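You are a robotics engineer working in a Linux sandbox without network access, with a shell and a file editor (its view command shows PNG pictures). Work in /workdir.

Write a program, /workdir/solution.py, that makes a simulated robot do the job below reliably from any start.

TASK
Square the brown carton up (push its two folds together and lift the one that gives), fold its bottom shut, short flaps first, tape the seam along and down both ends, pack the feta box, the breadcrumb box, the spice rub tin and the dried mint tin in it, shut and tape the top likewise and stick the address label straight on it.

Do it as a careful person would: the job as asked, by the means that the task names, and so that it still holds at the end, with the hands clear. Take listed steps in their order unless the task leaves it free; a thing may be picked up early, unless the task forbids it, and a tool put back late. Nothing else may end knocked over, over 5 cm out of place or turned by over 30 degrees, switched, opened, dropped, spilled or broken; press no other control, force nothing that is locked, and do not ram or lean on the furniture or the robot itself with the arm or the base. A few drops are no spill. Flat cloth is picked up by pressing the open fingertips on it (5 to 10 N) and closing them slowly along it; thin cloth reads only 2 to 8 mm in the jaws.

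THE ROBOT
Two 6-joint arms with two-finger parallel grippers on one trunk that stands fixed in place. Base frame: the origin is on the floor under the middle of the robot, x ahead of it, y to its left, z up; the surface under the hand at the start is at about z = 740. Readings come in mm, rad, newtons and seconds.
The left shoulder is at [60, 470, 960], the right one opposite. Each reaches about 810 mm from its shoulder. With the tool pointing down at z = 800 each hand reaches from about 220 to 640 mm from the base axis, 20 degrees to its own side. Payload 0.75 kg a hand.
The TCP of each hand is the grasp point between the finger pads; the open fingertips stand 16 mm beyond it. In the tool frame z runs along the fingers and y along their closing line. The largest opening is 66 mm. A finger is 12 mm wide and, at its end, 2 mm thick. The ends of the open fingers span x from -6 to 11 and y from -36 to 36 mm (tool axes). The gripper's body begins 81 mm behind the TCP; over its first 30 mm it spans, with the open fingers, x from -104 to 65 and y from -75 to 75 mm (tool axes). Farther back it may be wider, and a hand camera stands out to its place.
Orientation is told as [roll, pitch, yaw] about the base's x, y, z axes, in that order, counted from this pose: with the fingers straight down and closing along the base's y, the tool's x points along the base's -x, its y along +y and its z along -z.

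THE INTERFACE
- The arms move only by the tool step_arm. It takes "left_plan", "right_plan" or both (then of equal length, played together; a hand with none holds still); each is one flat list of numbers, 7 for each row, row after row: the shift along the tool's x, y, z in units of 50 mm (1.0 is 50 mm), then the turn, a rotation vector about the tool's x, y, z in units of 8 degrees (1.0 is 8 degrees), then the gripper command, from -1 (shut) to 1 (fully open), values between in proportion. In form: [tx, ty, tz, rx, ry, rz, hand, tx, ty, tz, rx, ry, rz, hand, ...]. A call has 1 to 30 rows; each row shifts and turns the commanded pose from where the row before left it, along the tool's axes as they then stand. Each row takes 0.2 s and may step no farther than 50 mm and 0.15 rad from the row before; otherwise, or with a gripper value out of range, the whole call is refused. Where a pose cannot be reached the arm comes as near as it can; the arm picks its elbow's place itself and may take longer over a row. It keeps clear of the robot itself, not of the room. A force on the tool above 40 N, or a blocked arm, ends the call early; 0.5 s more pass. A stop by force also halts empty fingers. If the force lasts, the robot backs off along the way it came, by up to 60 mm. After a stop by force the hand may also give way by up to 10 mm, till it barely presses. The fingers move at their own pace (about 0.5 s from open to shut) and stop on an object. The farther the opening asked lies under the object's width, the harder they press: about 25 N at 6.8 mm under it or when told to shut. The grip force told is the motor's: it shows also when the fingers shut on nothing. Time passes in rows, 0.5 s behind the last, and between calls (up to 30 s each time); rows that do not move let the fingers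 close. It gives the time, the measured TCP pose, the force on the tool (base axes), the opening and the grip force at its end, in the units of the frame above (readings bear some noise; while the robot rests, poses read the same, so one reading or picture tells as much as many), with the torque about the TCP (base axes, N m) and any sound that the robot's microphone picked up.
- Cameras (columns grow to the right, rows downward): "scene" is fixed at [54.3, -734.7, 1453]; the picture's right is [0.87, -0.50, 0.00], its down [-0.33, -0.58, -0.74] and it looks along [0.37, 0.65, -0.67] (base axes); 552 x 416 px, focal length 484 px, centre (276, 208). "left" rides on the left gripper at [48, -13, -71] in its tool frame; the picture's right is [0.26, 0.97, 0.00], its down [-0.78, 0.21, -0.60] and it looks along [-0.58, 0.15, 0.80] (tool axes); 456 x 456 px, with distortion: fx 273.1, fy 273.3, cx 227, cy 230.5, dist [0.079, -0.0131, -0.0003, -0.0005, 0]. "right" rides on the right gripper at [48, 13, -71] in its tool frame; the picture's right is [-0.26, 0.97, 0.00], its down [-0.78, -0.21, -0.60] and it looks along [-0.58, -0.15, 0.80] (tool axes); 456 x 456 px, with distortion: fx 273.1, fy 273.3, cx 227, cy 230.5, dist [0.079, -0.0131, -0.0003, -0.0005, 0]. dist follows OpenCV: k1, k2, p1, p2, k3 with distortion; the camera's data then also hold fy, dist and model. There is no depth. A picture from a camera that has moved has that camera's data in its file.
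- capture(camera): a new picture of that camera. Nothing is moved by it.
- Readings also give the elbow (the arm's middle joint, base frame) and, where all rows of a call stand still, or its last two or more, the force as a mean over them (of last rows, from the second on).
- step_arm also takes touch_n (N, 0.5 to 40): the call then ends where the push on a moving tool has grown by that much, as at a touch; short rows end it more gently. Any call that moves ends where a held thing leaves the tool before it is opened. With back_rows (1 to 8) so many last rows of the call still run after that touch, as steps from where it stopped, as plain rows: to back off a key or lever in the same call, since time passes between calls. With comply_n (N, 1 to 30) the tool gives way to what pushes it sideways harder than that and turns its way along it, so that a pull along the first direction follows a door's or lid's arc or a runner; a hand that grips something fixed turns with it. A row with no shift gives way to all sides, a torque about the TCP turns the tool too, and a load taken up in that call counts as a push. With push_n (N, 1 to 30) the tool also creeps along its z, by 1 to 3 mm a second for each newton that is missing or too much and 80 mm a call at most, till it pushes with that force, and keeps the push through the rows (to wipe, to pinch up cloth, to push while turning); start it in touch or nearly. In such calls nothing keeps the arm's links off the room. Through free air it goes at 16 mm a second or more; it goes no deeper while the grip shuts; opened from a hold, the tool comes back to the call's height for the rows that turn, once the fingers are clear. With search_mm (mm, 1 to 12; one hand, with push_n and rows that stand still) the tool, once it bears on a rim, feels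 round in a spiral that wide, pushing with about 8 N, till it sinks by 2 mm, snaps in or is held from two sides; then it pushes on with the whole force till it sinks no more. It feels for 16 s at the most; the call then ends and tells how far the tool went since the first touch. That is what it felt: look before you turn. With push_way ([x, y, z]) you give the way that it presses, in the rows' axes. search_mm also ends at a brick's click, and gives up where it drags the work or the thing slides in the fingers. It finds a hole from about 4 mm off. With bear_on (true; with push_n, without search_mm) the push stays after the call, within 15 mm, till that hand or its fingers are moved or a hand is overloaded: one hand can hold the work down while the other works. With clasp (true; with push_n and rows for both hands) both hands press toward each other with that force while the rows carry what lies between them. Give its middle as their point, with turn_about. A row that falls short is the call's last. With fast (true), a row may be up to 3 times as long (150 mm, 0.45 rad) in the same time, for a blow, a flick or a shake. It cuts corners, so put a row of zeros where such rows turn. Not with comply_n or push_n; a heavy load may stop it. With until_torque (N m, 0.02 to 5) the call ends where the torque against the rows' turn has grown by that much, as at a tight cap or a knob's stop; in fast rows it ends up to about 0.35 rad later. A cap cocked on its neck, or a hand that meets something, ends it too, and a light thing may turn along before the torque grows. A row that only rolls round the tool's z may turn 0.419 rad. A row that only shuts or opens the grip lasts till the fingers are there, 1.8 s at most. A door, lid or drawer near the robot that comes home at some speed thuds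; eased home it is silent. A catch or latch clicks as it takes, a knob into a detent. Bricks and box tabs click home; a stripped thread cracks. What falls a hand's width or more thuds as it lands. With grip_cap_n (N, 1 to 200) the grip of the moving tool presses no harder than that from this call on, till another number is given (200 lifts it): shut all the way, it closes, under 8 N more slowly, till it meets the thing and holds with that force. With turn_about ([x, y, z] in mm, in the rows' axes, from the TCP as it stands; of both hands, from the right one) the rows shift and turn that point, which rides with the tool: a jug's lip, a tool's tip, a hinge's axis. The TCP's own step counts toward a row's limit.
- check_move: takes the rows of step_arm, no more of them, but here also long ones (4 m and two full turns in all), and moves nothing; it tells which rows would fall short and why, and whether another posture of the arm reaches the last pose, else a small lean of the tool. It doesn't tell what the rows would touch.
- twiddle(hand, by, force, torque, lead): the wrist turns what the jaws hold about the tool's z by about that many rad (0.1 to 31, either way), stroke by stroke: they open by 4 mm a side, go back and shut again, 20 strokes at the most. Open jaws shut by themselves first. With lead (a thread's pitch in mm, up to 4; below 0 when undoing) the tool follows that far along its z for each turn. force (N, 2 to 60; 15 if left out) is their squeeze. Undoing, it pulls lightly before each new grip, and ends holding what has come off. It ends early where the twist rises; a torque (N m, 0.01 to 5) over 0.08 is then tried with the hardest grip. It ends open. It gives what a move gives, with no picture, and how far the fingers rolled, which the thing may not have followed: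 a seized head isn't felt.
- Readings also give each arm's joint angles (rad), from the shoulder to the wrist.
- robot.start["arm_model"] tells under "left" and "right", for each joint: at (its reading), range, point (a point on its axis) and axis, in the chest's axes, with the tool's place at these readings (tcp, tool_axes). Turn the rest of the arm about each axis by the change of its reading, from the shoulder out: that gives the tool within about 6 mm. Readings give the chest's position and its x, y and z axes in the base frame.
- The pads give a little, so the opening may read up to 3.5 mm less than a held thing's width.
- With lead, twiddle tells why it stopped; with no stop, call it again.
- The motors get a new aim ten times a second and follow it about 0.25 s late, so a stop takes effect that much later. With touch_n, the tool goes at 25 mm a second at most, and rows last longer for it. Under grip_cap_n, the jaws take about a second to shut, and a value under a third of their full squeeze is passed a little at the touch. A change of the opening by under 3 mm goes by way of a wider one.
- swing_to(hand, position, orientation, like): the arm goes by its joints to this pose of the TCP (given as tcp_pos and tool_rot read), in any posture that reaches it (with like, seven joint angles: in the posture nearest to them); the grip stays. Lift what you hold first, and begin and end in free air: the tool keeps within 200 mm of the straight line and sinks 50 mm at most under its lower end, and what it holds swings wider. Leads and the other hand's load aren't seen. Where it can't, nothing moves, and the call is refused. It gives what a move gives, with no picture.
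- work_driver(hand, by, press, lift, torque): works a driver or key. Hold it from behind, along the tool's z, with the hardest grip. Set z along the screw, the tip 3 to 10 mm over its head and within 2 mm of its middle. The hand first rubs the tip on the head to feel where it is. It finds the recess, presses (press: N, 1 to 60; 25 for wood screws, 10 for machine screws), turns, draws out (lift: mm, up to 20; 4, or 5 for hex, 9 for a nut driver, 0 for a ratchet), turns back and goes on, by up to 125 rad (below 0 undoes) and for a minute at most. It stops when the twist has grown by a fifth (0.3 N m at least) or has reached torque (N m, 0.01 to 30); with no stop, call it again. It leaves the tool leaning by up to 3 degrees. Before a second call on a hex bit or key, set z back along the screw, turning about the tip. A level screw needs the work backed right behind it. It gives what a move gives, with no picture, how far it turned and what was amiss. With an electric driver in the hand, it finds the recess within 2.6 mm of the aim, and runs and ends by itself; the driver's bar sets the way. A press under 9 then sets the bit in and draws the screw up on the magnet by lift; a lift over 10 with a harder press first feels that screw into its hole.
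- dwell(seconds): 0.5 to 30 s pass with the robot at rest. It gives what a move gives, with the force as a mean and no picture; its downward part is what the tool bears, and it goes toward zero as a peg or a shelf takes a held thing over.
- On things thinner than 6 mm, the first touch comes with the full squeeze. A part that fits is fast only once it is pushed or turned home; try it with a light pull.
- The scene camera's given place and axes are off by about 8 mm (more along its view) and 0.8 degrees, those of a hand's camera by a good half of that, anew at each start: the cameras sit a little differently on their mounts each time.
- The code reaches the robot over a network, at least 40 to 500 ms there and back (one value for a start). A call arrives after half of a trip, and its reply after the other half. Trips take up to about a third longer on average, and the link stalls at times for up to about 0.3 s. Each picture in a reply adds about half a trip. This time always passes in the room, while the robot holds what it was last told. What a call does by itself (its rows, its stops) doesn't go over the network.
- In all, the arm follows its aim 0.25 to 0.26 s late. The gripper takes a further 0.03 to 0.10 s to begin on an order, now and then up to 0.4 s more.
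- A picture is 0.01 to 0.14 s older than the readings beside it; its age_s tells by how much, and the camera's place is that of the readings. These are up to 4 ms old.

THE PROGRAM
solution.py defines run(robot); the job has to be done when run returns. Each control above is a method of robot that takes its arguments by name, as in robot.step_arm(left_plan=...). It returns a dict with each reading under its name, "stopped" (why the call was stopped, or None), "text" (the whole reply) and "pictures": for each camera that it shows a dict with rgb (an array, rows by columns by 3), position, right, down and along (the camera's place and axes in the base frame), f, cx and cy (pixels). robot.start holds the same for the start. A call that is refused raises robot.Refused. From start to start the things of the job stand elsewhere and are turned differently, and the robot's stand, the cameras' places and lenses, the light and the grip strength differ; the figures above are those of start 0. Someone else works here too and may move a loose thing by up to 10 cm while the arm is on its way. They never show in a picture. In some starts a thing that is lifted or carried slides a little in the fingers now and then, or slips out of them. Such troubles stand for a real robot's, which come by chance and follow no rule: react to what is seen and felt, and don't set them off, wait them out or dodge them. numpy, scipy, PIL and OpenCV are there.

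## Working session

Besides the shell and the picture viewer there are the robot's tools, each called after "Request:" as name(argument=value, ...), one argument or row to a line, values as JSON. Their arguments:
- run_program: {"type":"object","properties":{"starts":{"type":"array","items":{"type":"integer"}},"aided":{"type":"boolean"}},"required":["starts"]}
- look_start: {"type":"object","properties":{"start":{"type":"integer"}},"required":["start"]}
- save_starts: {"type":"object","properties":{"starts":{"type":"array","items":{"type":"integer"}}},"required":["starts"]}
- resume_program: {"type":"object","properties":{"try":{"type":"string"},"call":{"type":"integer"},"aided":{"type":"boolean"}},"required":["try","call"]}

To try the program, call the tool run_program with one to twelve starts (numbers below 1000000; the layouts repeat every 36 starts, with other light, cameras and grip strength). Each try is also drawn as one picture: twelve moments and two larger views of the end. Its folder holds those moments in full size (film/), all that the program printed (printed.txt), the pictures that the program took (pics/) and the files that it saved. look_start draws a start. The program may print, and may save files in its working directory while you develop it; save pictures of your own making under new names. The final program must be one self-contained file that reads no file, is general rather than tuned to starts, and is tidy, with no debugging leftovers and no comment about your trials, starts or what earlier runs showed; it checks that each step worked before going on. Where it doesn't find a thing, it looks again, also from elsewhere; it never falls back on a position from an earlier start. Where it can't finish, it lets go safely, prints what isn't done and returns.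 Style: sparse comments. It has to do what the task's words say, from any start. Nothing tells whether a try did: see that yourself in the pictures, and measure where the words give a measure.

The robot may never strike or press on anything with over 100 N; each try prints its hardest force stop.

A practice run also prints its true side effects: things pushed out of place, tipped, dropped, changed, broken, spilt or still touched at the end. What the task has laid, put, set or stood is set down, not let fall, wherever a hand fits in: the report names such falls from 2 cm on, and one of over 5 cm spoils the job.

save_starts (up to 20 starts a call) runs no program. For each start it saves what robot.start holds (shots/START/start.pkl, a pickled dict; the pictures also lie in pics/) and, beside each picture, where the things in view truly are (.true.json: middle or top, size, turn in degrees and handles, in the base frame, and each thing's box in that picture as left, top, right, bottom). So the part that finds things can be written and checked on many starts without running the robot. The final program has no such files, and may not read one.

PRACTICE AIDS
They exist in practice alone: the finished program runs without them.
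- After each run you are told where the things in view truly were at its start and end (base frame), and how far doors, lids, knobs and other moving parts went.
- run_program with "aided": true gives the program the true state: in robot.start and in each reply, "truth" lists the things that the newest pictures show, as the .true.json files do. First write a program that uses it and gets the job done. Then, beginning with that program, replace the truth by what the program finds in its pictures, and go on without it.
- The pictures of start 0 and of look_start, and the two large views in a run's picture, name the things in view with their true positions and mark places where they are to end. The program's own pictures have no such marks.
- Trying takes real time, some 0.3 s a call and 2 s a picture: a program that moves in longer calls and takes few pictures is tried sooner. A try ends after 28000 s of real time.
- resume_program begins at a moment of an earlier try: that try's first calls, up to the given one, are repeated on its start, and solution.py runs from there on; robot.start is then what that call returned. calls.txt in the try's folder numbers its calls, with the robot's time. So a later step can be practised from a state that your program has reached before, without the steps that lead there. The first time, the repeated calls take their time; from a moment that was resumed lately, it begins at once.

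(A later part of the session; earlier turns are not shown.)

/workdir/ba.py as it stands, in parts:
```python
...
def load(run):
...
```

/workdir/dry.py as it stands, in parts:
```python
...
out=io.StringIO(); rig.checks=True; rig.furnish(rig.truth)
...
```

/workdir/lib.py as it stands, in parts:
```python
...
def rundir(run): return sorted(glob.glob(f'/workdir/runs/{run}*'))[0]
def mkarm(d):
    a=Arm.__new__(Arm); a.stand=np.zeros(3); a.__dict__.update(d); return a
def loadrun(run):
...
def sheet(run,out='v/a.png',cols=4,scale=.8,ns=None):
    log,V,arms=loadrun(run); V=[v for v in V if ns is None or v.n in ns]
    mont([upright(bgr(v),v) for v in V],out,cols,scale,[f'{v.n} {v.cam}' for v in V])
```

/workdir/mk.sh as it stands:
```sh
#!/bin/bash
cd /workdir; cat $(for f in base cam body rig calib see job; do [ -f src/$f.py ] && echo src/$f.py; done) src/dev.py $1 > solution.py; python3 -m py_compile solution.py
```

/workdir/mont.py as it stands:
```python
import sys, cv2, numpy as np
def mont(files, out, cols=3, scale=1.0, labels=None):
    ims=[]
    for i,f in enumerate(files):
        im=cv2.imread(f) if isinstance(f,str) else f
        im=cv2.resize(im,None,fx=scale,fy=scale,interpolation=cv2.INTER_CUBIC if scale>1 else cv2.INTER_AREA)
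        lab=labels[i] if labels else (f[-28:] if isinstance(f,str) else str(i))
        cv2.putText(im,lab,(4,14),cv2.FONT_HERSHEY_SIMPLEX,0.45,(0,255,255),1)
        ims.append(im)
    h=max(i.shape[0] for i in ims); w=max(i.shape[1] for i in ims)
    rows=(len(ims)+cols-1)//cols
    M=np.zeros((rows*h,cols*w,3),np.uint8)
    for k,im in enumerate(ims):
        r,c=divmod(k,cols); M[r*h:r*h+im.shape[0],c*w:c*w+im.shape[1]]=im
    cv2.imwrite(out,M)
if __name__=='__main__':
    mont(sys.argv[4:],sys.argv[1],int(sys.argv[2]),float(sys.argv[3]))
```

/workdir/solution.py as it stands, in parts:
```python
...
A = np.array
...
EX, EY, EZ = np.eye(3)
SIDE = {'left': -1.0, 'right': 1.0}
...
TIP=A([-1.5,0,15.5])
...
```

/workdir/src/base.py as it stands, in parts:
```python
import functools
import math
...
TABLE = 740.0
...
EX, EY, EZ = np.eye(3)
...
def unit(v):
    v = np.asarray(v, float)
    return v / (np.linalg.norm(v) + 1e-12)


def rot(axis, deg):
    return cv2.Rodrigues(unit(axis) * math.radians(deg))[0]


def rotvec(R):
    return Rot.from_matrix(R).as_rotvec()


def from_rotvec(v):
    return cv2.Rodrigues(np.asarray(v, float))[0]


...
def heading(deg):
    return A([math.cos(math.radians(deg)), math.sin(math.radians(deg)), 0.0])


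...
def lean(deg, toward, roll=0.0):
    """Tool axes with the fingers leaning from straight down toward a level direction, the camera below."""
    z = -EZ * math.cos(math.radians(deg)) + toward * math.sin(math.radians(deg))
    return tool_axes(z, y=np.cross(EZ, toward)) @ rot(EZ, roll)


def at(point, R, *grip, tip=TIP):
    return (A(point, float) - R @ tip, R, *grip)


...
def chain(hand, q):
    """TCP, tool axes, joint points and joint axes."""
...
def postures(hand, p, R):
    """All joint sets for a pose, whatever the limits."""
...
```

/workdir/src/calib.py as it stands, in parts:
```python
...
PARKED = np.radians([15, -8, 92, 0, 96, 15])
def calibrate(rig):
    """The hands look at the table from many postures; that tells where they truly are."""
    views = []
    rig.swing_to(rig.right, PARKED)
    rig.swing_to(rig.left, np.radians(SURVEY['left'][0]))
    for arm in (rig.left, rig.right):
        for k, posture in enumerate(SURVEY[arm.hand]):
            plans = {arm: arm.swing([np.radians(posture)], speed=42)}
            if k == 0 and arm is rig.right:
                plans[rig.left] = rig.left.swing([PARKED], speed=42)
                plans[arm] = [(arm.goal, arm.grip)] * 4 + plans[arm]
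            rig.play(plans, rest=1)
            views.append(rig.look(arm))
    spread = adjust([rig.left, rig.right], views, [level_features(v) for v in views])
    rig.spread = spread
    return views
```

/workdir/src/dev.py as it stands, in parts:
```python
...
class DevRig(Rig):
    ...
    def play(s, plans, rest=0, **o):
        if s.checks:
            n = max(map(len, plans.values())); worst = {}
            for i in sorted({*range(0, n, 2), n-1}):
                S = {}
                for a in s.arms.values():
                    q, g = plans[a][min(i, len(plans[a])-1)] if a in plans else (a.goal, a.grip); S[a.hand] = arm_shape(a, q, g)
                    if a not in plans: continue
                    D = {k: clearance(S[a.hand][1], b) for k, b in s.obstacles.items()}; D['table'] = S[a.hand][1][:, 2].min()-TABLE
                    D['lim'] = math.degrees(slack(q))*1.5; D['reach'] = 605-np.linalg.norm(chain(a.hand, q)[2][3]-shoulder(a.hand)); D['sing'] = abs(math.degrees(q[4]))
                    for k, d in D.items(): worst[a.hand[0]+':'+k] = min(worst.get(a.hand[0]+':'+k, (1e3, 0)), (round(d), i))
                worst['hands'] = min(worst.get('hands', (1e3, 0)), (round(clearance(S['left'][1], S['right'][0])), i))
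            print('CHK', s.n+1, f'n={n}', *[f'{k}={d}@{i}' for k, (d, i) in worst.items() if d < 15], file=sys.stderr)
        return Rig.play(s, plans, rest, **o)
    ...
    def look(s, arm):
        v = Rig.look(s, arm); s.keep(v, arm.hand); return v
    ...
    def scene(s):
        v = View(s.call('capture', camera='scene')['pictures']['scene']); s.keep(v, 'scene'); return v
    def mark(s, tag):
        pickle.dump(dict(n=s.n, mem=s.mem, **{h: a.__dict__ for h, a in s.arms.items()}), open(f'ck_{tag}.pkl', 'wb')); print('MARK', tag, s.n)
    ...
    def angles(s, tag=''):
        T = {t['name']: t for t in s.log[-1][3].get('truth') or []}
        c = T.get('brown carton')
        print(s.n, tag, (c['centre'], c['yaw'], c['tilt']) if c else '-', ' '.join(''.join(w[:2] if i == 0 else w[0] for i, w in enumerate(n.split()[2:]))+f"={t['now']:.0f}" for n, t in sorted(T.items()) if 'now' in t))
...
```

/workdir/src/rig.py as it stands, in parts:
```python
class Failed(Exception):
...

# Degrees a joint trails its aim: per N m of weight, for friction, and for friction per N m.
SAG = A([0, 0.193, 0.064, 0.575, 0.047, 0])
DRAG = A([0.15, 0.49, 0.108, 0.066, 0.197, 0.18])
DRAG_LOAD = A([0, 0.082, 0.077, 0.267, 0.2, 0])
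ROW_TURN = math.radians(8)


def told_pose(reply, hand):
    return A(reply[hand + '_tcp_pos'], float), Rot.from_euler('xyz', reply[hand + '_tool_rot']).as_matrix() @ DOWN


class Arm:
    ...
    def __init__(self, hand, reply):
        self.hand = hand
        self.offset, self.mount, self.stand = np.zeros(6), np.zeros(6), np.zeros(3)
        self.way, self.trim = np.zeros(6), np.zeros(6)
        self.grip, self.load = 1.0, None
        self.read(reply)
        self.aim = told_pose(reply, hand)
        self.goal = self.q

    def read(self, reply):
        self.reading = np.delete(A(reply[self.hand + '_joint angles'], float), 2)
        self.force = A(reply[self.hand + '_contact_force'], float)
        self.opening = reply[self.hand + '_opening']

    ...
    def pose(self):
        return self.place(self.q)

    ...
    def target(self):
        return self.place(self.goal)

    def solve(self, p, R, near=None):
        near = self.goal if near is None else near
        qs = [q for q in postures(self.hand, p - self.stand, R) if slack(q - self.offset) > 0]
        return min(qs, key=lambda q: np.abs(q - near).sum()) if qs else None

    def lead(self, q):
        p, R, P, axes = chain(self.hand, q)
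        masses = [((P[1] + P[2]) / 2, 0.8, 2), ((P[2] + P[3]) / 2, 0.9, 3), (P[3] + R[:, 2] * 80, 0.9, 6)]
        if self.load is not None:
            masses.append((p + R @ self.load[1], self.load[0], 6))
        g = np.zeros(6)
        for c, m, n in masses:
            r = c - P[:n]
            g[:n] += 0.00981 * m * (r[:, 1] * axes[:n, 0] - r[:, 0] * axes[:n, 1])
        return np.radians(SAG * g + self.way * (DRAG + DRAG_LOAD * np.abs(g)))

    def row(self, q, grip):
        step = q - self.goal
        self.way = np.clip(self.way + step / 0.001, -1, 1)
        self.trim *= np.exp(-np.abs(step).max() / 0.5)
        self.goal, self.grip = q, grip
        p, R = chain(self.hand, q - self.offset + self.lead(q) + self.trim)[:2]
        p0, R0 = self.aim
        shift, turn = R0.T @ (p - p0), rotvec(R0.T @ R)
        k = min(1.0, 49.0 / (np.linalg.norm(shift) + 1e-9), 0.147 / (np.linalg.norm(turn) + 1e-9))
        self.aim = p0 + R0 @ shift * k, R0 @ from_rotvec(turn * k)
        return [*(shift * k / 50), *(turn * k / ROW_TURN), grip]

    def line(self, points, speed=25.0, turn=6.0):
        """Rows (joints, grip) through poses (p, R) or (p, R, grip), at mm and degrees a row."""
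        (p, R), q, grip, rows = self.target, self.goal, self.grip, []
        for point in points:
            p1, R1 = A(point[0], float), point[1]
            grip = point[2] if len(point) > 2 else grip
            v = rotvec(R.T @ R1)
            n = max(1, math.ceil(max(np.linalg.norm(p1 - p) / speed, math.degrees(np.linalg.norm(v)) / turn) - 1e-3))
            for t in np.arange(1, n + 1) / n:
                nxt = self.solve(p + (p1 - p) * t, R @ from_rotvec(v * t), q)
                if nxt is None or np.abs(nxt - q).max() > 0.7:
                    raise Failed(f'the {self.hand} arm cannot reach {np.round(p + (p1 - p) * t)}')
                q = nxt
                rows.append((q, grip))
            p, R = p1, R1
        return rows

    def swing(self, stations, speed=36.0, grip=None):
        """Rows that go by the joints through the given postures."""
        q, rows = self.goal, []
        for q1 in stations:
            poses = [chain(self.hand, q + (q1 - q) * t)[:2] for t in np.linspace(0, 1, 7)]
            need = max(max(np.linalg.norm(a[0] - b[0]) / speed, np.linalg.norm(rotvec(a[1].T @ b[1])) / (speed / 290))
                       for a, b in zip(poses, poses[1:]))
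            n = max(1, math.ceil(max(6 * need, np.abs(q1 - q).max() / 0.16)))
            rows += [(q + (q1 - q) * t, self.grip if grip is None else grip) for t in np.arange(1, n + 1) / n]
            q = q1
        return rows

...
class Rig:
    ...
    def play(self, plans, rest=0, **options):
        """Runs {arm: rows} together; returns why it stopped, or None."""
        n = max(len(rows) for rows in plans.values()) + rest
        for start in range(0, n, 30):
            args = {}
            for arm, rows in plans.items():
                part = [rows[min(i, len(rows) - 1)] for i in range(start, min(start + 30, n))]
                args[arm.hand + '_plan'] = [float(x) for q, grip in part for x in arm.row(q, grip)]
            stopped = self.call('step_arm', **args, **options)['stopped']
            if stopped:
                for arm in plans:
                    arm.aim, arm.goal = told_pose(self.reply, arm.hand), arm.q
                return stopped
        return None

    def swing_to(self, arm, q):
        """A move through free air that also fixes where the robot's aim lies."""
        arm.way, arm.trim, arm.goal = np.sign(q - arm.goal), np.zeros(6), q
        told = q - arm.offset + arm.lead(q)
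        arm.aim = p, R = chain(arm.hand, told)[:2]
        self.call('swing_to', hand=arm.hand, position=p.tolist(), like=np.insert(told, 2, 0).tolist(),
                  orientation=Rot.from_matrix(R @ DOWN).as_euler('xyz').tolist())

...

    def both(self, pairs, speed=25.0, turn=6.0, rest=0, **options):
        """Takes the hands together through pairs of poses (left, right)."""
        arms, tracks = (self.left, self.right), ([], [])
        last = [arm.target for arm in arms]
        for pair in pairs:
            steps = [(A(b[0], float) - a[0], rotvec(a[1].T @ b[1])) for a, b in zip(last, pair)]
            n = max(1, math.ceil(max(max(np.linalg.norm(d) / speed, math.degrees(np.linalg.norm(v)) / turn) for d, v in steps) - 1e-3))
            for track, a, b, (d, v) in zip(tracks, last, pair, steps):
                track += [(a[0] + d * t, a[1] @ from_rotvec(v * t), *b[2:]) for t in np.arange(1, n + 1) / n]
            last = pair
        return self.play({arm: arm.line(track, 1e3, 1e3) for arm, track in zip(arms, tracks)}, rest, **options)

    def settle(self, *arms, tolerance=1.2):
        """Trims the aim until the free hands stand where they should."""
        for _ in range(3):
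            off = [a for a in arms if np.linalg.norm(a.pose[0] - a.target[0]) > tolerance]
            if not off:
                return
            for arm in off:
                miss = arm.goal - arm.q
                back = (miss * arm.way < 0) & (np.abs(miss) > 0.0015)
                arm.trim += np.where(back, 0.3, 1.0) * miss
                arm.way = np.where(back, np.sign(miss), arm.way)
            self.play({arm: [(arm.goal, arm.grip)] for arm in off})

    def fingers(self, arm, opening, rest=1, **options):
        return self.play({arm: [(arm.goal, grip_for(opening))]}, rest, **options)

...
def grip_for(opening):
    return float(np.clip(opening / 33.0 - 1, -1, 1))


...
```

```bash
cd /workdir; cat > servo3.py <<'E'
from lib import *
D=[]
for run in ('008_start25','009','010','011','012','013','014','015','016','017','018','007','006','008_start22'):
    try: log=pickle.load(open(rundir(run)+'/log.pkl','rb'))['log']
    except Exception as e: continue
    for n,name,kw,o,arms in log:
        if name!='step_arm' or o.get('stopped'): continue
        for h in SIDE:
            if h+'_plan' not in kw: continue
            a=mkarm(arms[h]); qs=postures(h,*a.aim)
            if not qs: continue
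            qa=min(qs,key=lambda q:np.abs(q-a.reading).sum()); p,R,P,ax=chain(h,a.reading)
            F=A(o[h+'_contact_force']); T=A(o[h+'_torque']); tau=(np.cross(ax,p-P)@F)/1000+ax@T
            a.way=np.zeros(6); a.load=None
            D.append(np.r_[qa-a.reading,tau,a.lead(a.reading)/np.radians(np.where(SAG>0,SAG,1))])
D=A(D); print(len(D))
for j in range(6):
    X=np.column_stack([D[:,j],D[:,12+j]]); y=D[:,6+j]; c=np.linalg.lstsq(X,y,rcond=None)[0]; print(j,c,'rms',np.std(y-X@c).round(3),np.std(y).round(3),'deg/Nm',round(-57.3/c[0],2))
E
python3 servo3.py
```

```text
258
0 [-147.4    0. ] rms 0.858 1.648 deg/Nm 0.39
1 [-58.74   0.1 ] rms 1.547 1.956 deg/Nm 0.98
2 [-161.08   -0.04] rms 1.56 2.241 deg/Nm 0.36
3 [-47.52   0.52] rms 0.479 0.625 deg/Nm 1.21
4 [-9.14 -1.77] rms 1.581 1.665 deg/Nm 6.27
5 [-7.52  0.  ] rms 0.086 0.12 deg/Nm 7.62
```

```bash
cd /workdir; cat > servo4.py <<'E'
from lib import *
log=pickle.load(open(rundir('009')+'/log.pkl','rb'))['log']
for n,name,kw,o,arms in log[:12]:
    if name!='step_arm': continue
    for h in SIDE:
        a=mkarm(arms[h]); p,R,P,ax=chain(h,a.q); tip=p+R@TIP
        J=np.cross(ax,tip-P)/1000; F=EY*(1 if h=='left' else -1)
        print(n,h[0],'dq',np.degrees(a.q-a.goal),'Jy',J@F,'F',a.force)
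log=pickle.load(open(rundir('016')+'/log.pkl','rb'))['log']
for n,name,kw,o,arms in log[:12]:
    if name!='step_arm': continue
    h='right'; a=mkarm(arms[h]); print(n,np.degrees(a.q-a.goal),a.force)
E
python3 servo4.py
```

```text
35 l dq [-0.77 -0.27  0.26 -0.6   0.13 -0.25] Jy [-0.41  0.15  0.2  -0.13  0.12  0.  ] F [-11.2  18.6   5.1]
35 r dq [-1.71  0.12 -0.04 -0.97 -0.12 -0.43] Jy [-0.4  -0.   -0.   -0.14 -0.04  0.  ] F [ -1.1 -11.9  -4.5]
37 l dq [-0.97 -0.4   0.26 -0.74  0.66 -0.56] Jy [-0.41  0.15  0.2  -0.13  0.12  0.  ] F [-15.   25.2   7.1]
37 r dq [-2.2  -0.01 -0.18 -1.23 -0.13 -1.29] Jy [-0.4  -0.   -0.   -0.14 -0.04  0.  ] F [  1.9 -15.4  -3.4]
39 l dq [-1.28 -0.21 -0.08 -0.98  1.06 -0.89] Jy [-0.41  0.15  0.19 -0.13  0.12 -0.  ] F [-17.4  30.2  10.1]
39 r dq [-2.63 -0.04 -0.13 -1.42 -0.66 -1.7 ] Jy [-0.4  -0.   -0.   -0.14 -0.04  0.  ] F [  0.2 -18.9  -0.3]
41 l dq [-1.27 -0.43  0.41 -0.96  0.46 -1.08] Jy [-0.41  0.15  0.19 -0.13  0.12 -0.  ] F [13.6 -2.   1.4]
41 r dq [-2.08 -0.31 -0.01 -2.06 -1.13 -0.61] Jy [-0.4  -0.02 -0.05 -0.13 -0.1   0.  ] F [ -4.5 -16.6   3.4]
43 l dq [-1.32 -0.38  0.36 -0.82  0.36 -1.28] Jy [-0.41  0.15  0.19 -0.13  0.12 -0.  ] F [ 8.6  0.3 -2. ]
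43 r dq [-1.85 -0.69 -0.25 -1.63 -0.46 -0.43] Jy [-0.4  -0.02 -0.06 -0.13 -0.1   0.  ] F [ -0.9 -12.9  -1.1]
45 l dq [-1.24 -0.34  0.3  -0.68  0.03 -0.96] Jy [-0.41  0.15  0.2  -0.13  0.12  0.  ] F [ 4.8  2.7 -3.5]
45 r dq [-1.19 -0.38 -0.3  -0.73 -0.21 -0.38] Jy [-0.4  -0.01 -0.04 -0.14 -0.09  0.  ] F [-1.2 -8.2 -1.8]
```

```bash
cd /workdir; python3 - <<'E'
s=open('/workdir/src/rig.py').read()
s=s.replace("ROW_TURN =","YIELD = A([0.36, 0.17, 0.1, 0.58, 0.5, 0])\nROW_TURN =")
s=s.replace("# Degrees a joint trails its aim: per N m of weight, for friction, and for friction per N m.","# Degrees a joint trails its aim: per N m of weight, for friction, for friction per N m, and per N m of push.")
s=s.replace("self.grip, self.load = 1.0, None","self.grip, self.load, self.push = 1.0, None, np.zeros(3)")
s=s.replace("        return np.radians(SAG * g + self.way * (DRAG + DRAG_LOAD * np.abs(g)))","        push = np.cross(axes, p + R @ TIP - P) @ self.push / 1000\n        return np.radians(SAG * g + YIELD * push + self.way * (DRAG + DRAG_LOAD * np.abs(g)))")
a=s.index("    def row(self"); b=s.index("        p, R = chain(self.hand, q - self.offset + self.lead")
s=s[:a]+'''    def row(self, q, grip, push):
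        step = q - self.goal
        self.way = np.clip(self.way + step / 0.001, -1, 1)
        self.trim *= np.exp(-np.abs(step).max() / 0.5)
        self.goal, self.grip, self.push = q, grip, push
'''+s[b:]
a=s.index("    def line(self"); b=s.index("    def swing(self")
s=s[:a]+'''    def here(self):
        return Stop(*self.target, self.grip, self.push)

    def line(self, stops, speed=25.0, turn=6.0):
        """Rows (joints, grip, push) through the stops, at mm and degrees a row."""
        return self.rows([stop for stop, in interpolate([self.here()], [[s] for s in stops], speed, turn)])

    def rows(self, stops):
        q, rows = self.goal, []
        for stop in stops:
            q, last = self.solve(stop.p, stop.R, q), q
            if q is None or np.abs(q - last).max() > 0.7:
                raise Failed(f'the {self.hand} arm cannot reach {np.round(stop.p)}')
            rows.append((q, stop.grip, stop.push))
        return rows

'''+s[b:]
s=s.replace("self.grip if grip is None else grip) for t","self.grip if grip is None else grip, SLACK) for t")
s=s.replace("[float(x) for q, grip in part for x in arm.row(q, grip)]","[float(x) for row in part for x in arm.row(*row)]")
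a=s.index("    def both(self"); b=s.index("    def settle(self")
s=s[:a]+'''    def both(self, pairs, speed=25.0, turn=6.0, rest=0, **options):
        """Takes the hands together through pairs of stops (left, right)."""
        left, right = zip(*interpolate([self.left.here(), self.right.here()], pairs, speed, turn))
        return self.play({self.left: self.left.rows(left), self.right: self.right.rows(right)}, rest, **options)

'''+s[b:]
s=s.replace("[(arm.goal, arm.grip)] for arm in off","arm.wait() for arm in off").replace("[(arm.goal, grip_for(opening))]","[(arm.goal, grip_for(opening), arm.push)]")
s=s.replace("    def here(self):","    def wait(self, rows=1):\n        return [(self.goal, self.grip, self.push)] * rows\n\n    def here(self):")
s=s.replace("arm.aim, arm.goal = told_pose(self.reply, arm.hand), arm.q","arm.aim, arm.goal, arm.push = told_pose(self.reply, arm.hand), arm.q, SLACK")
s=s.replace("arm.way, arm.trim, arm.goal = np.sign(q - arm.goal), np.zeros(6), q","arm.way, arm.trim, arm.goal, arm.push = np.sign(q - arm.goal), np.zeros(6), q, SLACK")
s=s.replace("self.grip, self.load, self.push = 1.0, None, np.zeros(3)","self.grip, self.load, self.push = 1.0, None, SLACK")
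s=s.replace("def told_pose(",'''SLACK = np.zeros(3)
Stop = collections.namedtuple('Stop', 'p R grip push', defaults=(None, SLACK))


def at(point, R, grip=None, push=SLACK, tip=TIP):
    """The stop that has the fingertips at the point, pushing with so many newtons."""
    return Stop(A(point, float) - R @ tip, R, grip, push)


def interpolate(last, groups, speed, turn):
    """Even steps through groups of stops that are reached together."""
    for group in groups:
        group = [b if b.grip is not None else b._replace(grip=a.grip) for a, b in zip(last, (Stop(*g) for g in group))]
        steps = [(b.p - a.p, rotvec(a.R.T @ b.R), b.push - a.push) for a, b in zip(last, group)]
        need = max(max(np.linalg.norm(d) / speed, math.degrees(np.linalg.norm(v)) / turn, np.linalg.norm(f) / 5) for d, v, f in steps)
        n = max(1, math.ceil(need - 1e-3))
        for t in np.arange(1, n + 1) / n:
            yield [Stop(a.p + d * t, a.R @ from_rotvec(v * t), b.grip, a.push + f * t) for a, b, (d, v, f) in zip(last, group, steps)]
        last = group


def told_pose(''',1).replace("radians(8)\n\n\nSLACK","radians(8)\nSLACK")
open('/workdir/src/rig.py','w').write(s)
s=open('/workdir/src/base.py').read()
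a=s.index("def at(point"); b=s.index("def _ry")
s=s[:a]+s[b:]; s=s.replace("import functools","import collections\nimport functools")
open('/workdir/src/base.py','w').write(s)
s=open('/workdir/src/calib.py').read()
s=s.replace("[(arm.goal, arm.grip)] * 4","arm.wait(4)"); open('/workdir/src/calib.py','w').write(s)
s=open('/workdir/src/dev.py').read()
s=s.replace("q, g = plans[a][min(i, len(plans[a])-1)] if","q, g = plans[a][min(i, len(plans[a])-1)][:2] if"); open('/workdir/src/dev.py','w').write(s)
E
cat > exp8.py <<'E'
RESUME='/workdir/runs/008_start25/ck_cal.pkl'
def diagonal(a): return math.sqrt(232**2+162**2+2*232*162*math.cos(math.radians(a)))
def experiment(rig):
    L,Rr=rig.left,rig.right
    t=rig.mem['T']['brown carton']; u=rot(EZ,t['yaw'])@EX; v=np.cross(EZ,u); c=A([*t['centre'][:2],TABLE])
    def tell(tag):
        rig.look(Rr); T=rig.truth; w=T['brown carton right wall']; tip=[a.pose[0]+a.pose[1]@TIP for a in (L,Rr)]
        print(rig.n,tag,'tilt',T['brown carton']['tilt'],T['brown carton']['centre'],w['now'],'d',np.linalg.norm(tip[0]-tip[1]).round(),'eL',(L.pose[0]-L.target[0]).round(0),'eR',(Rr.pose[0]-Rr.target[0]).round(0))
    LF=c-117*u+EZ*4; RF=c+277*u+EZ*2; H=c+115*u+EZ*2
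    to=heading(-65); RL=lean(30,to); RR=lean(10,-u)
    off=A([-1.5,0,15.5])
    rig.play({L:L.swing([L.solve(*at(LF-14*u+EZ*90,RL)[:2],PARKED)],grip=-1),Rr:Rr.swing([Rr.solve(*at(RF+12*u+EZ*90,RR)[:2],PARKED)])})
    rig.both([(at(LF-14*u+EZ*7,RL),at(RF+12*u+EZ*7,RR))],15); rig.settle(L,Rr)
    rig.both([(at(LF-12*u,RL),at(RF+12*u,RR)),(at(LF,RL),at(RF,RR))],6)
    def d(a): a=math.radians(a); return u*math.cos(a)+EZ*math.sin(a)
    def first(a):
        P=np.interp(a,[10,25,35,60],[20,13,9,5]); f=-d(a)*P+d(a+90)*2
        return at(LF,RL,push=-u*(f@u)),at(H+162*d(a),lean(10+min(a,20),-u),push=f)
    rig.both([(at(LF,RL,push=u*14),at(RF,RR,push=-u*14))]+[first(a) for a in (2,4,6,8,10,12)],4); tell(12)
    rig.both([first(a) for a in range(16,69,4)],12); tell(68)
    def second(a):
        r=68+(a-68)*7/52; b=a-r; pl,pr=H+232*d(180-b)+EZ*2,H+162*d(r); e=unit(pr-pl)
        return at(pl,lean(30+b*.75,to),push=e*3.5-EZ),at(pr,lean(30+b*.6,-u),push=-e*3.5-EZ)
    rig.both([second(a) for a in range(72,121,4)],15); tell(120); rig.mark('120')
    e=heading(-110)
    def held(M,a,roll,F=3.2):
        h=diagonal(a)/2
        return at(M-e*h,lean(68,to),push=e*F),at(M+e*h,rot(e,-roll)@lean(65+roll*25/90,-e),push=-e*F)
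    M=A([410,-200,975.])
    rig.both([held(M,125,0)],15); tell('air'); rig.scene()
    rig.both([held(M,125+r/9,r) for r in range(10,91,10)],15); tell('rolled'); rig.scene()
    rig.both([held(M,a,90,4) for a in (145,160)],8); tell('160'); rig.scene()
    M[2]=871
    rig.both([held(M+EZ*25,125,90,2),held(M,125,90,2)],10); tell('down'); rig.scene()
    rig.both([held(M,100,90,1),held(M,75,90,0)],8); tell('free'); rig.scene(); rig.angles(); rig.mark('up')
E
./mk.sh exp8.py && python3 dry.py
```

```text
dry ok 53 calls 33 sCHK 30 n=15
CHK 31 n=6 l:table=5@5 r:table=7@5
CHK 32 n=4 l:table=-2@2 r:gun=12@2 r:table=0@2
CHK 33 n=15 l:table=-2@0 r:gun=12@0 r:table=0@0
CHK 35 n=14 l:table=-2@0
CHK 37 n=13 l:table=12@0 l:sing=11@12
CHK 39 n=8 l:sing=11@0
CHK 42 n=18 l:sing=10@4
CHK 45 n=5 l:sing=8@4
CHK 48 n=13 l:sing=8@0
CHK 51 n=9
```

```bash
cd /workdir; sed -i 's/LF=c-117\*u+EZ\*4/LF=c-117*u+EZ*6/' exp8.py; ./mk.sh exp8.py
```

```text
(no output)
```

Request:
resume_program(
  try="008_start25",
  call=29,
  aided=true,
)

```text
start 25: the program ran to its end; ended at 73 s after 8 calls; force stops 0; side effects: kit carton right is still touched; kit carton left is still touched; picture: runs/020_start25/film.png
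truly, at the start (base frame, mm): brown carton middle [460.0, -163.0, 742.0], turned -90.0 degrees; feta box middle [443.0, 239.0, 766.0], turned -92.0 degrees; brown carton inside top [415.0, -163.0, 823.0], turned -90.0 degrees; breadcrumb box middle [347.0, 243.0, 768.0], turned -92.0 degrees; spice rub tin middle [439.0, 129.0, 767.0], turned 178.0 degrees; dried mint tin middle [343.0, 133.0, 769.0], turned 178.0 degrees; address label middle [581.0, 60.0, 815.0], turned -90.0 degrees; goods board middle [393.0, 193.0, 744.0], turned 178.0 degrees; brown carton left bottom flap middle [372.0, -128.0, 748.0], turned to 0.0 degrees (shut 90.0, open 0.0); brown carton front bottom flap middle [368.0, -163.0, 742.0], turned to 0.0 degrees (shut 90.0, open 0.0); brown carton left wall middle [459.0, -128.0, 748.0], turned to 2.0 degrees (shut 90.0, open 0.0); label feeder middle [607.0, 60.0, 777.0], turned -90.0 degrees; brown carton back bottom flap middle [369.0, -323.0, 751.0], turned to 0.0 degrees (shut 90.0, open 0.0); brown carton right bottom flap middle [373.0, -358.0, 745.0], turned to -0.0 degrees (shut 90.0, open 0.0); brown carton back wall middle [460.0, -323.0, 751.0], turned to 178.0 degrees (shut 90.0, open 0.0); brown carton left top flap middle [547.0, -127.0, 748.0], turned to 0.0 degrees (shut 90.0, open 0.0)
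truly, at the end (base frame, mm): feta box middle [443.0, 239.0, 766.0], turned -92.0 degrees; brown carton inside top [415.0, -153.0, 833.0], turned -90.0 degrees; breadcrumb box middle [347.0, 243.0, 768.0], turned -92.0 degrees; spice rub tin middle [439.0, 129.0, 767.0], turned 178.0 degrees; dried mint tin middle [343.0, 133.0, 769.0], turned 178.0 degrees; address label middle [581.0, 60.0, 815.0], turned -90.0 degrees; brown carton left wall middle [460.0, -125.0, 755.0], turned to 2.0 degrees (shut 90.0, open 0.0); brown carton right wall middle [460.0, -355.0, 772.0], turned to 2.0 degrees (shut 90.0, open 0.0); brown carton left bottom flap middle [372.0, -125.0, 755.0], turned to 0.0 degrees (shut 90.0, open 0.0); brown carton back wall middle [460.0, -319.0, 776.0], turned to 178.0 degrees (shut 90.0, open 0.0); brown carton right top flap middle [547.0, -355.0, 772.0], turned to -0.0 degrees (shut 90.0, open 0.0); brown carton right bottom flap middle [372.0, -355.0, 772.0], turned to 0.0 degrees (shut 90.0, open 0.0); brown carton left top flap middle [547.0, -125.0, 755.0], turned to 0.0 degrees (shut 90.0, open 0.0); red tape gun middle [442.0, -570.0, 769.0], turned 0.0 degrees; brown carton front bottom flap middle [368.0, -161.0, 752.0], turned to 0.1 degrees (shut 90.0, open 0.0); brown carton back top flap middle [551.0, -319.0, 776.0], turned to 0.0 degrees (shut 90.0, open 0.0)
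truly, parts that move: brown carton left bottom flap turns from 90 (shut) to 0 (open) degrees: 0 at the start, 0 to 0 on the way, 0 at the end; brown carton front bottom flap turns from 90 (shut) to 0 (open) degrees: 0 at the start, 0 to 0.1 on the way, 0.1 at the end; brown carton left wall turns from 90 (shut) to 0 (open) degrees: 2 at the start, 2 to 2 on the way, 2 at the end; brown carton back bottom flap turns from 90 (shut) to 0 (open) degrees: 0 at the start, 0 to 0 on the way, 0 at the end; brown carton right bottom flap turns from 90 (shut) to 0 (open) degrees: -0 at the start, -0 to -0 on the way, 0 at the end; brown carton back wall turns from 90 (shut) to 0 (open) degrees: 178 at the start, 178 to 178 on the way, 178 at the end; brown carton left top flap turns from 90 (shut) to 0 (open) degrees: 0 at the start, 0 to 0 on the way, 0 at the end; brown carton right wall turns from 90 (shut) to 0 (open) degrees: 2 at the start, 2 to 2 on the way, 2 at the end
Traceback (most recent call last):
  File "solution.py", line 632, in run
    try: experiment(rig)
         ~~~~~~~~~~^^^^^
  File "solution.py", line 653, in experiment
    rig.both([(at(LF,RL,push=u*14),at(RF,RR,push=-u*14))]+[first(a) for a in (2,4,6,8,10,12)],4); tell(12)
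                                                                                                  ~~~~^^^^
  File "solution.py", line 642, in tell
    print(rig.n,tag,'tilt',T['brown carton']['tilt'],T['brown carton']['centre'],w['now'],'d',np.linalg.norm(tip[0]-tip[1]).round(),'eL',(L.pose[0]-L.target[0]).round(0),'eR',(Rr.pose[0]-Rr.target[0]).round(0))
                           ~^^^^^^^^^^^^^^^^
KeyError: 'brown carton'
```

```bash
cd /workdir; cat > exp9.py <<'E'
RESUME='/workdir/runs/008_start25/ck_cal.pkl'
def experiment(rig):
    L,Rr=rig.left,rig.right
    t=rig.mem['T']['brown carton']; u=rot(EZ,t['yaw'])@EX; c=A([*t['centre'][:2],TABLE]); rig.truth.update(rig.mem['T'])
    tip=lambda a:a.pose[0]+a.pose[1]@TIP
    low=lambda a:min((a.pose[0]+a.pose[1]@A([x,y*(a.opening/2+1),15.5]))[2] for x in (-1.5,9) for y in (-1,1))-TABLE
    LF=c-115*u; RF=c+275*u; to=heading(-80); RL=lean(25,to); RR=lean(25,-u)
    rig.play({L:L.swing([L.solve(*at(LF-14*u+EZ*90,RL)[:2],PARKED)],grip=-1),Rr:Rr.swing([Rr.solve(*at(RF+12*u+EZ*90,RR)[:2],PARKED)])})
    rig.both([(at(LF-14*u+EZ*12,RL),at(RF+10*u+EZ*12,RR))],15); rig.settle(L,Rr)
    for f in (3,8):
        rig.both([(at(LF-14*u+EZ*3,RL,push=-EZ*f),at(RF+10*u+EZ*3,RR,push=-EZ*f))],3,rest=1); print('table',f,low(L),low(Rr))
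    for hl,hr,ll,lr in ((3,9,25,25),(3,5,25,25),(3,11,25,25),(3,1,25,10),(6,9,25,25),(2,9,18,25),(3,8,25,40),(3,1,25,0)):
        RL=lean(ll,to); RR=lean(lr,-u)
        rig.both([(at(LF-10*u+EZ*(hl+4),RL),at(RF+8*u+EZ*(hr+4),RR))],6)
        rig.both([(at(LF-5*u+EZ*hl,RL),at(RF+5*u+EZ*hr,RR))],3); rig.settle(Rr,tolerance=.8)
        rig.both([(at(LF+EZ*hl,RL,push=u*4),at(RF+EZ*hr,RR,push=-u*4))],2); out=[f'z {tip(L)[2]-TABLE:.1f} {tip(Rr)[2]-TABLE:.1f}']
        for F in (10,14,18,22,26,30):
            if rig.both([(at(LF+EZ*hl,RL,push=u*F),at(RF+EZ*(hr+15),RR,push=-u*F))],3): return
            rig.look(Rr); a=rig.truth['brown carton right wall']['now']; out.append(f'{F}:{a}')
            if a>5: break
        print(hl,hr,ll,lr,*out,'e',(L.pose[0]-L.target[0]).round(),(Rr.pose[0]-Rr.target[0]).round(),'F',L.force.round(),Rr.force.round())
        rig.both([(at(LF+EZ*hl,RL,push=u*3),at(RF+EZ*hr,RR,push=-u*3)),(at(LF-8*u+EZ*(hl+2),RL),at(RF+8*u+EZ*(hr+2),RR))],4)
        rig.look(Rr); w=rig.truth['brown carton right wall']; u=A([-w['axis'][1],w['axis'][0],0]); u=unit(u*np.sign(-u[1])); m=A([*w['centre'][:2],TABLE]); print('  ',w['now'],m,u)
        LF=m-310*u; RF=m+80*u
E
./mk.sh exp9.py && python3 dry.py 2>&1 | grep -v 'CHK' 
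```

```text
dry ok 169 calls 117 s
```

Request:
resume_program(
  try="008_start25",
  call=29,
  aided=true,
)

```text
start 25: the program ran to its end; ended at 90 s after 26 calls; force stops 0; side effects: kit carton back bottom is still touched; picture: runs/021_start25/film.png
truly, at the start (base frame, mm): brown carton middle [460.0, -163.0, 742.0], turned -90.0 degrees; feta box middle [443.0, 239.0, 766.0], turned -92.0 degrees; brown carton inside top [415.0, -163.0, 823.0], turned -90.0 degrees; breadcrumb box middle [347.0, 243.0, 768.0], turned -92.0 degrees; spice rub tin middle [439.0, 129.0, 767.0], turned 178.0 degrees; dried mint tin middle [343.0, 133.0, 769.0], turned 178.0 degrees; address label middle [581.0, 60.0, 815.0], turned -90.0 degrees; goods board middle [393.0, 193.0, 744.0], turned 178.0 degrees; brown carton left bottom flap middle [372.0, -128.0, 748.0], turned to 0.0 degrees (shut 90.0, open 0.0); brown carton front bottom flap middle [368.0, -163.0, 742.0], turned to 0.0 degrees (shut 90.0, open 0.0); brown carton left wall middle [459.0, -128.0, 748.0], turned to 2.0 degrees (shut 90.0, open 0.0); label feeder middle [607.0, 60.0, 777.0], turned -90.0 degrees; brown carton back bottom flap middle [369.0, -323.0, 751.0], turned to 0.0 degrees (shut 90.0, open 0.0); brown carton right bottom flap middle [373.0, -358.0, 745.0], turned to -0.0 degrees (shut 90.0, open 0.0); brown carton back wall middle [460.0, -323.0, 751.0], turned to 178.0 degrees (shut 90.0, open 0.0); brown carton left top flap middle [547.0, -127.0, 748.0], turned to 0.0 degrees (shut 90.0, open 0.0)
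truly, at the end (base frame, mm): feta box middle [443.0, 239.0, 766.0], turned -92.0 degrees; brown carton inside top [423.0, -204.0, 827.0], turned -86.0 degrees; breadcrumb box middle [347.0, 243.0, 768.0], turned -92.0 degrees; spice rub tin middle [439.0, 129.0, 767.0], turned 178.0 degrees; dried mint tin middle [343.0, 133.0, 769.0], turned 178.0 degrees; address label middle [581.0, 60.0, 815.0], turned -90.0 degrees; brown carton right wall middle [480.0, -394.0, 742.0], turned to 2.0 degrees (shut 90.0, open 0.0); brown carton right bottom flap middle [392.0, -399.0, 742.0], turned to 0.0 degrees (shut 90.0, open 0.0); brown carton back wall middle [478.0, -359.0, 750.0], turned to 178.0 degrees (shut 90.0, open 0.0); red tape gun middle [442.0, -570.0, 769.0], turned 0.0 degrees; brown carton back bottom flap middle [386.0, -364.0, 750.0], turned to 0.0 degrees (shut 90.0, open 0.0); brown carton left wall middle [465.0, -164.0, 753.0], turned to 2.0 degrees (shut 90.0, open 0.0); brown carton back top flap middle [569.0, -353.0, 750.0], turned to 0.0 degrees (shut 90.0, open 0.0); brown carton left bottom flap middle [378.0, -170.0, 753.0], turned to 0.0 degrees (shut 90.0, open 0.0); brown carton left top flap middle [552.0, -159.0, 753.0], turned to 0.0 degrees (shut 90.0, open 0.0); label feeder middle [607.0, 60.0, 777.0], turned -90.0 degrees
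truly, parts that move: brown carton left bottom flap turns from 90 (shut) to 0 (open) degrees: 0 at the start, 0 to 0 on the way, 0 at the end; brown carton front bottom flap turns from 90 (shut) to 0 (open) degrees: 0 at the start, 0 to 0 on the way, 0 at the end; brown carton left wall turns from 90 (shut) to 0 (open) degrees: 2 at the start, 2 to 2 on the way, 2 at the end; brown carton back bottom flap turns from 90 (shut) to 0 (open) degrees: 0 at the start, 0 to 0 on the way, 0 at the end; brown carton right bottom flap turns from 90 (shut) to 0 (open) degrees: -0 at the start, -0 to -0 on the way, 0 at the end; brown carton back wall turns from 90 (shut) to 0 (open) degrees: 178 at the start, 178 to 178 on the way, 178 at the end; brown carton left top flap turns from 90 (shut) to 0 (open) degrees: 0 at the start, 0 to 0 on the way, 0 at the end; brown carton right wall turns from 90 (shut) to 0 (open) degrees: 2 at the start, 2 to 2 on the way, 2 at the end
table 3 -2.548120146058409 1.7369054626140041
table 8 -2.3807473700095443 1.569130791062662
3 9 25 25 z 3.4 10.6 10:2.0 14:2.0 18:2.0 22:2.0 26:2.0 30:2.0 e [-36. -36.   6.] [-6. 36.  5.] F [ 6. -5.  1.] [ 6. -0. -4.]
   2.0 [ 480. -394.  740.] [ 0.06 -1.    0.  ]
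Traceback (most recent call last):
  File "solution.py", line 648, in experiment
    rig.both([(at(LF-10*u+EZ*(hl+4),RL),at(RF+8*u+EZ*(hr+4),RR))],6)
    ~~~~~~~~^^^^^^^^^^^^^^^^^^^^^^^^^^^^^^^^^^^^^^^^^^^^^^^^^^^^^^^^
  File "solution.py", line 370, in both
    return self.play({self.left: self.left.rows(left), self.right: self.right.rows(right)}, rest, **options)
                                 ~~~~~~~~~~~~~~^^^^^^
  File "solution.py", line 302, in rows
    raise Failed(f'the {self.hand} arm cannot reach {np.round(stop.p)}')
<run_path>.Failed: the left arm cannot reach [459. -67. 760.]
```

```bash
cd /workdir; python3 - <<'E'
from lib import *
log,V,arms=loadrun('021')
for n,name,kw,o,a in log:
    if name=='step_arm':
        L,R=mkarm(a['left']),mkarm(a['right']); print(n,L.pose[0]+L.pose[1]@TIP,R.pose[0]+R.pose[1]@TIP,np.degrees(rotvec(R.pose[1]@R.target[1].T)))
for v in V: print(v.n,v.truth['brown carton right wall']['centre'],v.truth.get('brown carton left wall',{}).get('centre'))
sheet('021',ns=[v.n for v in V[:3]],cols=3,scale=.9)
E
```

```text
30 [457.42 -33.41 831.3 ] [ 461.02 -450.19  830.34] [-0.24  0.13  0.04]
31 [459.49 -35.89 755.04] [ 460.54 -448.87  752.49] [-0.25 -0.01  0.16]
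32 [459.24 -31.92 746.83] [ 460.85 -448.28  752.39] [-0.32 -0.1   0.24]
33 [461.49 -34.34 752.72] [ 460.53 -448.09  751.66] [-0.26  0.01  0.19]
34 [460.19 -34.61 753.3 ] [ 460.53 -448.09  751.66] [-0.26  0.01  0.19]
35 [460.32 -34.   741.92] [ 460.72 -448.13  746.32] [-0.05 -0.26  0.42]
36 [459.94 -34.46 742.11] [ 460.94 -449.05  746.26] [-0.08 -0.47  0.65]
37 [458.18 -36.61 744.93] [ 460.32 -447.14  754.73] [-0.29 -0.27  0.08]
38 [458.43 -42.21 743.25] [ 459.44 -444.6   748.06] [ 0.09  0.06 -0.08]
39 [458.84 -42.66 743.97] [ 459.6  -441.43  748.67] [-0.03  0.13  0.03]
40 [458.55 -42.35 742.67] [ 459.8  -442.65  749.28] [-0.15  0.08 -0.05]
41 [459.83 -45.73 743.4 ] [ 461.19 -439.73  750.59] [-0.33  0.01 -0.11]
42 [446.66 -59.25 744.81] [ 458.67 -425.14  765.8 ] [0.54 0.47 1.26]
44 [443.45 -66.66 748.36] [ 458.31 -421.49  767.04] [0.79 0.52 1.58]
46 [439.03 -72.05 749.21] [ 457.84 -415.57  767.4 ] [1.01 0.55 2.13]
48 [434.26 -76.14 749.58] [ 457.34 -410.4   768.19] [1.11 0.48 2.69]
50 [427.44 -82.91 750.52] [ 453.89 -406.56  768.82] [1.68 1.23 3.05]
52 [423.09 -85.11 749.83] [ 453.68 -401.18  769.53] [1.85 1.22 3.42]
54 [459.8  -39.64 745.33] [ 462.61 -444.94  755.1 ] [-0.14 -0.49  0.56]
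43 [470.0, -370.0, 745.0] [453.0, -140.0, 748.0]
45 [470.0, -370.0, 745.0] [453.0, -140.0, 748.0]
47 [471.0, -373.0, 745.0] [451.0, -143.0, 748.0]
49 [472.0, -375.0, 745.0] [448.0, -146.0, 748.0]
51 [472.0, -376.0, 745.0] [448.0, -147.0, 748.0]
53 [473.0, -376.0, 745.0] [447.0, -148.0, 748.0]
55 [480.0, -394.0, 742.0] [465.0, -164.0, 753.0]
```

View /workdir/v/a.png

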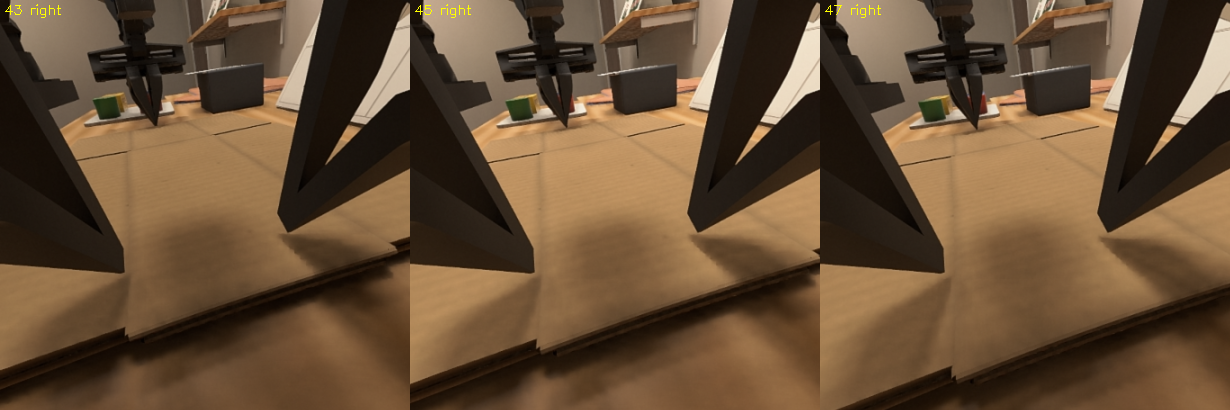

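```bash
cd /workdir; python3 - <<'E'
s=open('exp9.py').read()
s=s.replace("PARKED)])})","PARKED)],grip=grip_for(50))})")
s=s.replace("rig.both([(at(LF+EZ*hl,RL,push=u*4),at(RF+EZ*hr,RR,push=-u*4))],2); out=[f'z {tip(L)[2]-TABLE:.1f} {tip(Rr)[2]-TABLE:.1f}']","rig.both([(at(LF+EZ*hl,RL,push=u*10),at(RF+EZ*hr,RR,push=-u*10))],2); out=[f'z {tip(L)[2]-TABLE+2.4:.1f} {tip(Rr)[2]-TABLE-1.6:.1f} d {(tip(Rr)-tip(L))@u:.1f}']")
s=s.replace("    for f in (3,8):\n        rig.both([(at(LF-14*u+EZ*3,RL,push=-EZ*f),at(RF+10*u+EZ*3,RR,push=-EZ*f))],3,rest=1); print('table',f,low(L),low(Rr))\n","")
s=s.replace("((3,9,25,25),(3,5,25,25),(3,11,25,25),(3,1,25,10),(6,9,25,25),(2,9,18,25),(3,8,25,40),(3,1,25,0))","((1,10,25,25),(1,7,25,25),(1,3,25,10),(4,10,25,25),(1,9,25,40),(1,2,25,0),(1,12,25,25))")
s=s.replace("(10,14,18,22,26,30)","(10,15,20,25,30)")
open('exp9.py','w').write(s)
E
./mk.sh exp9.py && python3 dry.py 2>&1 | grep -v 'CHK' 
```

```text
dry ok 136 calls 95 s
```

Request:
resume_program(
  try="008_start25",
  call=29,
  aided=true,
)

```text
start 25: the program ran to its end; ended at 148 s after 70 calls; force stops 2, the hardest at 40 N; side effects: kit carton back is still touched; picture: runs/022_start25/film.png
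truly, at the start (base frame, mm): brown carton middle [460.0, -163.0, 742.0], turned -90.0 degrees; feta box middle [443.0, 239.0, 766.0], turned -92.0 degrees; brown carton inside top [415.0, -163.0, 823.0], turned -90.0 degrees; breadcrumb box middle [347.0, 243.0, 768.0], turned -92.0 degrees; spice rub tin middle [439.0, 129.0, 767.0], turned 178.0 degrees; dried mint tin middle [343.0, 133.0, 769.0], turned 178.0 degrees; address label middle [581.0, 60.0, 815.0], turned -90.0 degrees; goods board middle [393.0, 193.0, 744.0], turned 178.0 degrees; brown carton left bottom flap middle [372.0, -128.0, 748.0], turned to 0.0 degrees (shut 90.0, open 0.0); brown carton front bottom flap middle [368.0, -163.0, 742.0], turned to 0.0 degrees (shut 90.0, open 0.0); brown carton left wall middle [459.0, -128.0, 748.0], turned to 2.0 degrees (shut 90.0, open 0.0); label feeder middle [607.0, 60.0, 777.0], turned -90.0 degrees; brown carton back bottom flap middle [369.0, -323.0, 751.0], turned to 0.0 degrees (shut 90.0, open 0.0); brown carton right bottom flap middle [373.0, -358.0, 745.0], turned to -0.0 degrees (shut 90.0, open 0.0); brown carton back wall middle [460.0, -323.0, 751.0], turned to 178.0 degrees (shut 90.0, open 0.0); brown carton left top flap middle [547.0, -127.0, 748.0], turned to 0.0 degrees (shut 90.0, open 0.0)
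truly, at the end (base frame, mm): feta box middle [443.0, 239.0, 766.0], turned -92.0 degrees; brown carton inside top [428.0, -205.0, 827.0], turned -87.0 degrees; breadcrumb box middle [347.0, 243.0, 768.0], turned -92.0 degrees; spice rub tin middle [439.0, 129.0, 767.0], turned 178.0 degrees; address label middle [581.0, 60.0, 815.0], turned -90.0 degrees; brown carton right wall middle [482.0, -395.0, 742.0], turned to 2.0 degrees (shut 90.0, open 0.0); brown carton back wall middle [481.0, -360.0, 750.0], turned to 178.0 degrees (shut 90.0, open 0.0); brown carton right bottom flap middle [395.0, -400.0, 742.0], turned to 0.2 degrees (shut 90.0, open 0.0); brown carton right top flap middle [570.0, -391.0, 742.0], turned to 0.2 degrees (shut 90.0, open 0.0); brown carton left wall middle [471.0, -166.0, 754.0], turned to 2.0 degrees (shut 90.0, open 0.0); brown carton back bottom flap middle [389.0, -365.0, 750.0], turned to 0.1 degrees (shut 90.0, open 0.0); red tape gun middle [458.0, -584.0, 769.0], turned 4.0 degrees; brown carton back top flap middle [572.0, -356.0, 750.0], turned to 0.1 degrees (shut 90.0, open 0.0); brown carton left top flap middle [558.0, -161.0, 754.0], turned to -0.0 degrees (shut 90.0, open 0.0); brown carton left bottom flap middle [384.0, -170.0, 754.0], turned to 0.0 degrees (shut 90.0, open 0.0); label feeder middle [607.0, 60.0, 777.0], turned -90.0 degrees
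truly, parts that move: brown carton left bottom flap turns from 90 (shut) to 0 (open) degrees: 0 at the start, 0 to 0 on the way, 0 at the end; brown carton front bottom flap turns from 90 (shut) to 0 (open) degrees: 0 at the start, 0 to 0 on the way, 0 at the end; brown carton left wall turns from 90 (shut) to 0 (open) degrees: 2 at the start, 2 to 7.6 on the way, 2 at the end; brown carton back bottom flap turns from 90 (shut) to 0 (open) degrees: 0 at the start, 0 to 0.1 on the way, 0.1 at the end; brown carton right bottom flap turns from 90 (shut) to 0 (open) degrees: -0 at the start, -0 to 0.2 on the way, 0.2 at the end; brown carton back wall turns from 90 (shut) to 0 (open) degrees: 178 at the start, 172.4 to 178 on the way, 178 at the end; brown carton left top flap turns from 90 (shut) to 0 (open) degrees: 0 at the start, 0 to 0 on the way, -0 at the end; brown carton right wall turns from 90 (shut) to 0 (open) degrees: 2 at the start, 2 to 7.6 on the way, 2 at the end
1 10 25 25 z 5.4 9.4 d 393.4 10:7.6 e [2. 2. 1.] [-0. -1.  2.] F [-11.  23.   6.] [  4. -12.  -5.]
   2.0 [ 463. -358.  740.] [ 0.01 -1.    0.  ]
1 7 25 25 z 5.1 5.8 d 394.0 10:6.2 e [0. 0. 2.] [-1. -3.  1.] F [-11.  23.   5.] [  2. -12.  -6.]
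   2.0 [ 466. -359.  740.] [ 0.02 -1.    0.  ]
1 3 25 10 z 4.9 2.1 d 394.6 10:6.2 e [-1. -1.  2.] [-0. -4. -2.] F [-11.  24.   6.] [  0. -15.  -5.]
   2.0 [ 467. -360.  740.] [ 0.01 -1.    0.  ]
4 10 25 25 z 13.1 8.4 d 382.7 10:2.0 15:2.0 20:2.0 25:2.0 30:2.0 e [-36. -38.  10.] [-6. 38.  4.] F [-4.  7.  1.] [ 9. -0. -3.]
   2.0 [ 467. -336.  740.] [-0. -1.  0.]
81 STOP stopped in row 1 (right hand): the force on the tool passed its limit at 40 N (the readings are from after the stop); the commanded pose is now the measured one
1 9 25 40 z 17.5 21.5 d 374.1 10:2.0 15:2.0 20:2.0 25:2.0 30:2.0 e [-33. -39.  16.] [-9. 39.  2.] F [-2.  2.  1.] [ 4. -1. -2.]
   2.0 [ 476. -364.  740.] [-0.02 -1.    0.  ]
99 STOP stopped in row 1 (right hand): the force on the tool passed its limit at 40 N (the readings are from after the stop); the commanded pose is now the measured one
Traceback (most recent call last):
  File "solution.py", line 648, in experiment
    rig.both([(at(LF+EZ*hl,RL,push=u*10),at(RF+EZ*hr,RR,push=-u*10))],2); out=[f'z {tip(L)[2]-TABLE+2.4:.1f} {tip(Rr)[2]-TABLE-1.6:.1f} d {(tip(Rr)-tip(L))@u:.1f}']
    ~~~~~~~~^^^^^^^^^^^^^^^^^^^^^^^^^^^^^^^^^^^^^^^^^^^^^^^^^^^^^^^^^^^^
  File "solution.py", line 370, in both
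    return self.play({self.left: self.left.rows(left), self.right: self.right.rows(right)}, rest, **options)
                                 ~~~~~~~~~~~~~~^^^^^^
  File "solution.py", line 302, in rows
    raise Failed(f'the {self.hand} arm cannot reach {np.round(stop.p)}')
<run_path>.Failed: the left arm cannot reach [481. -45. 754.]
```

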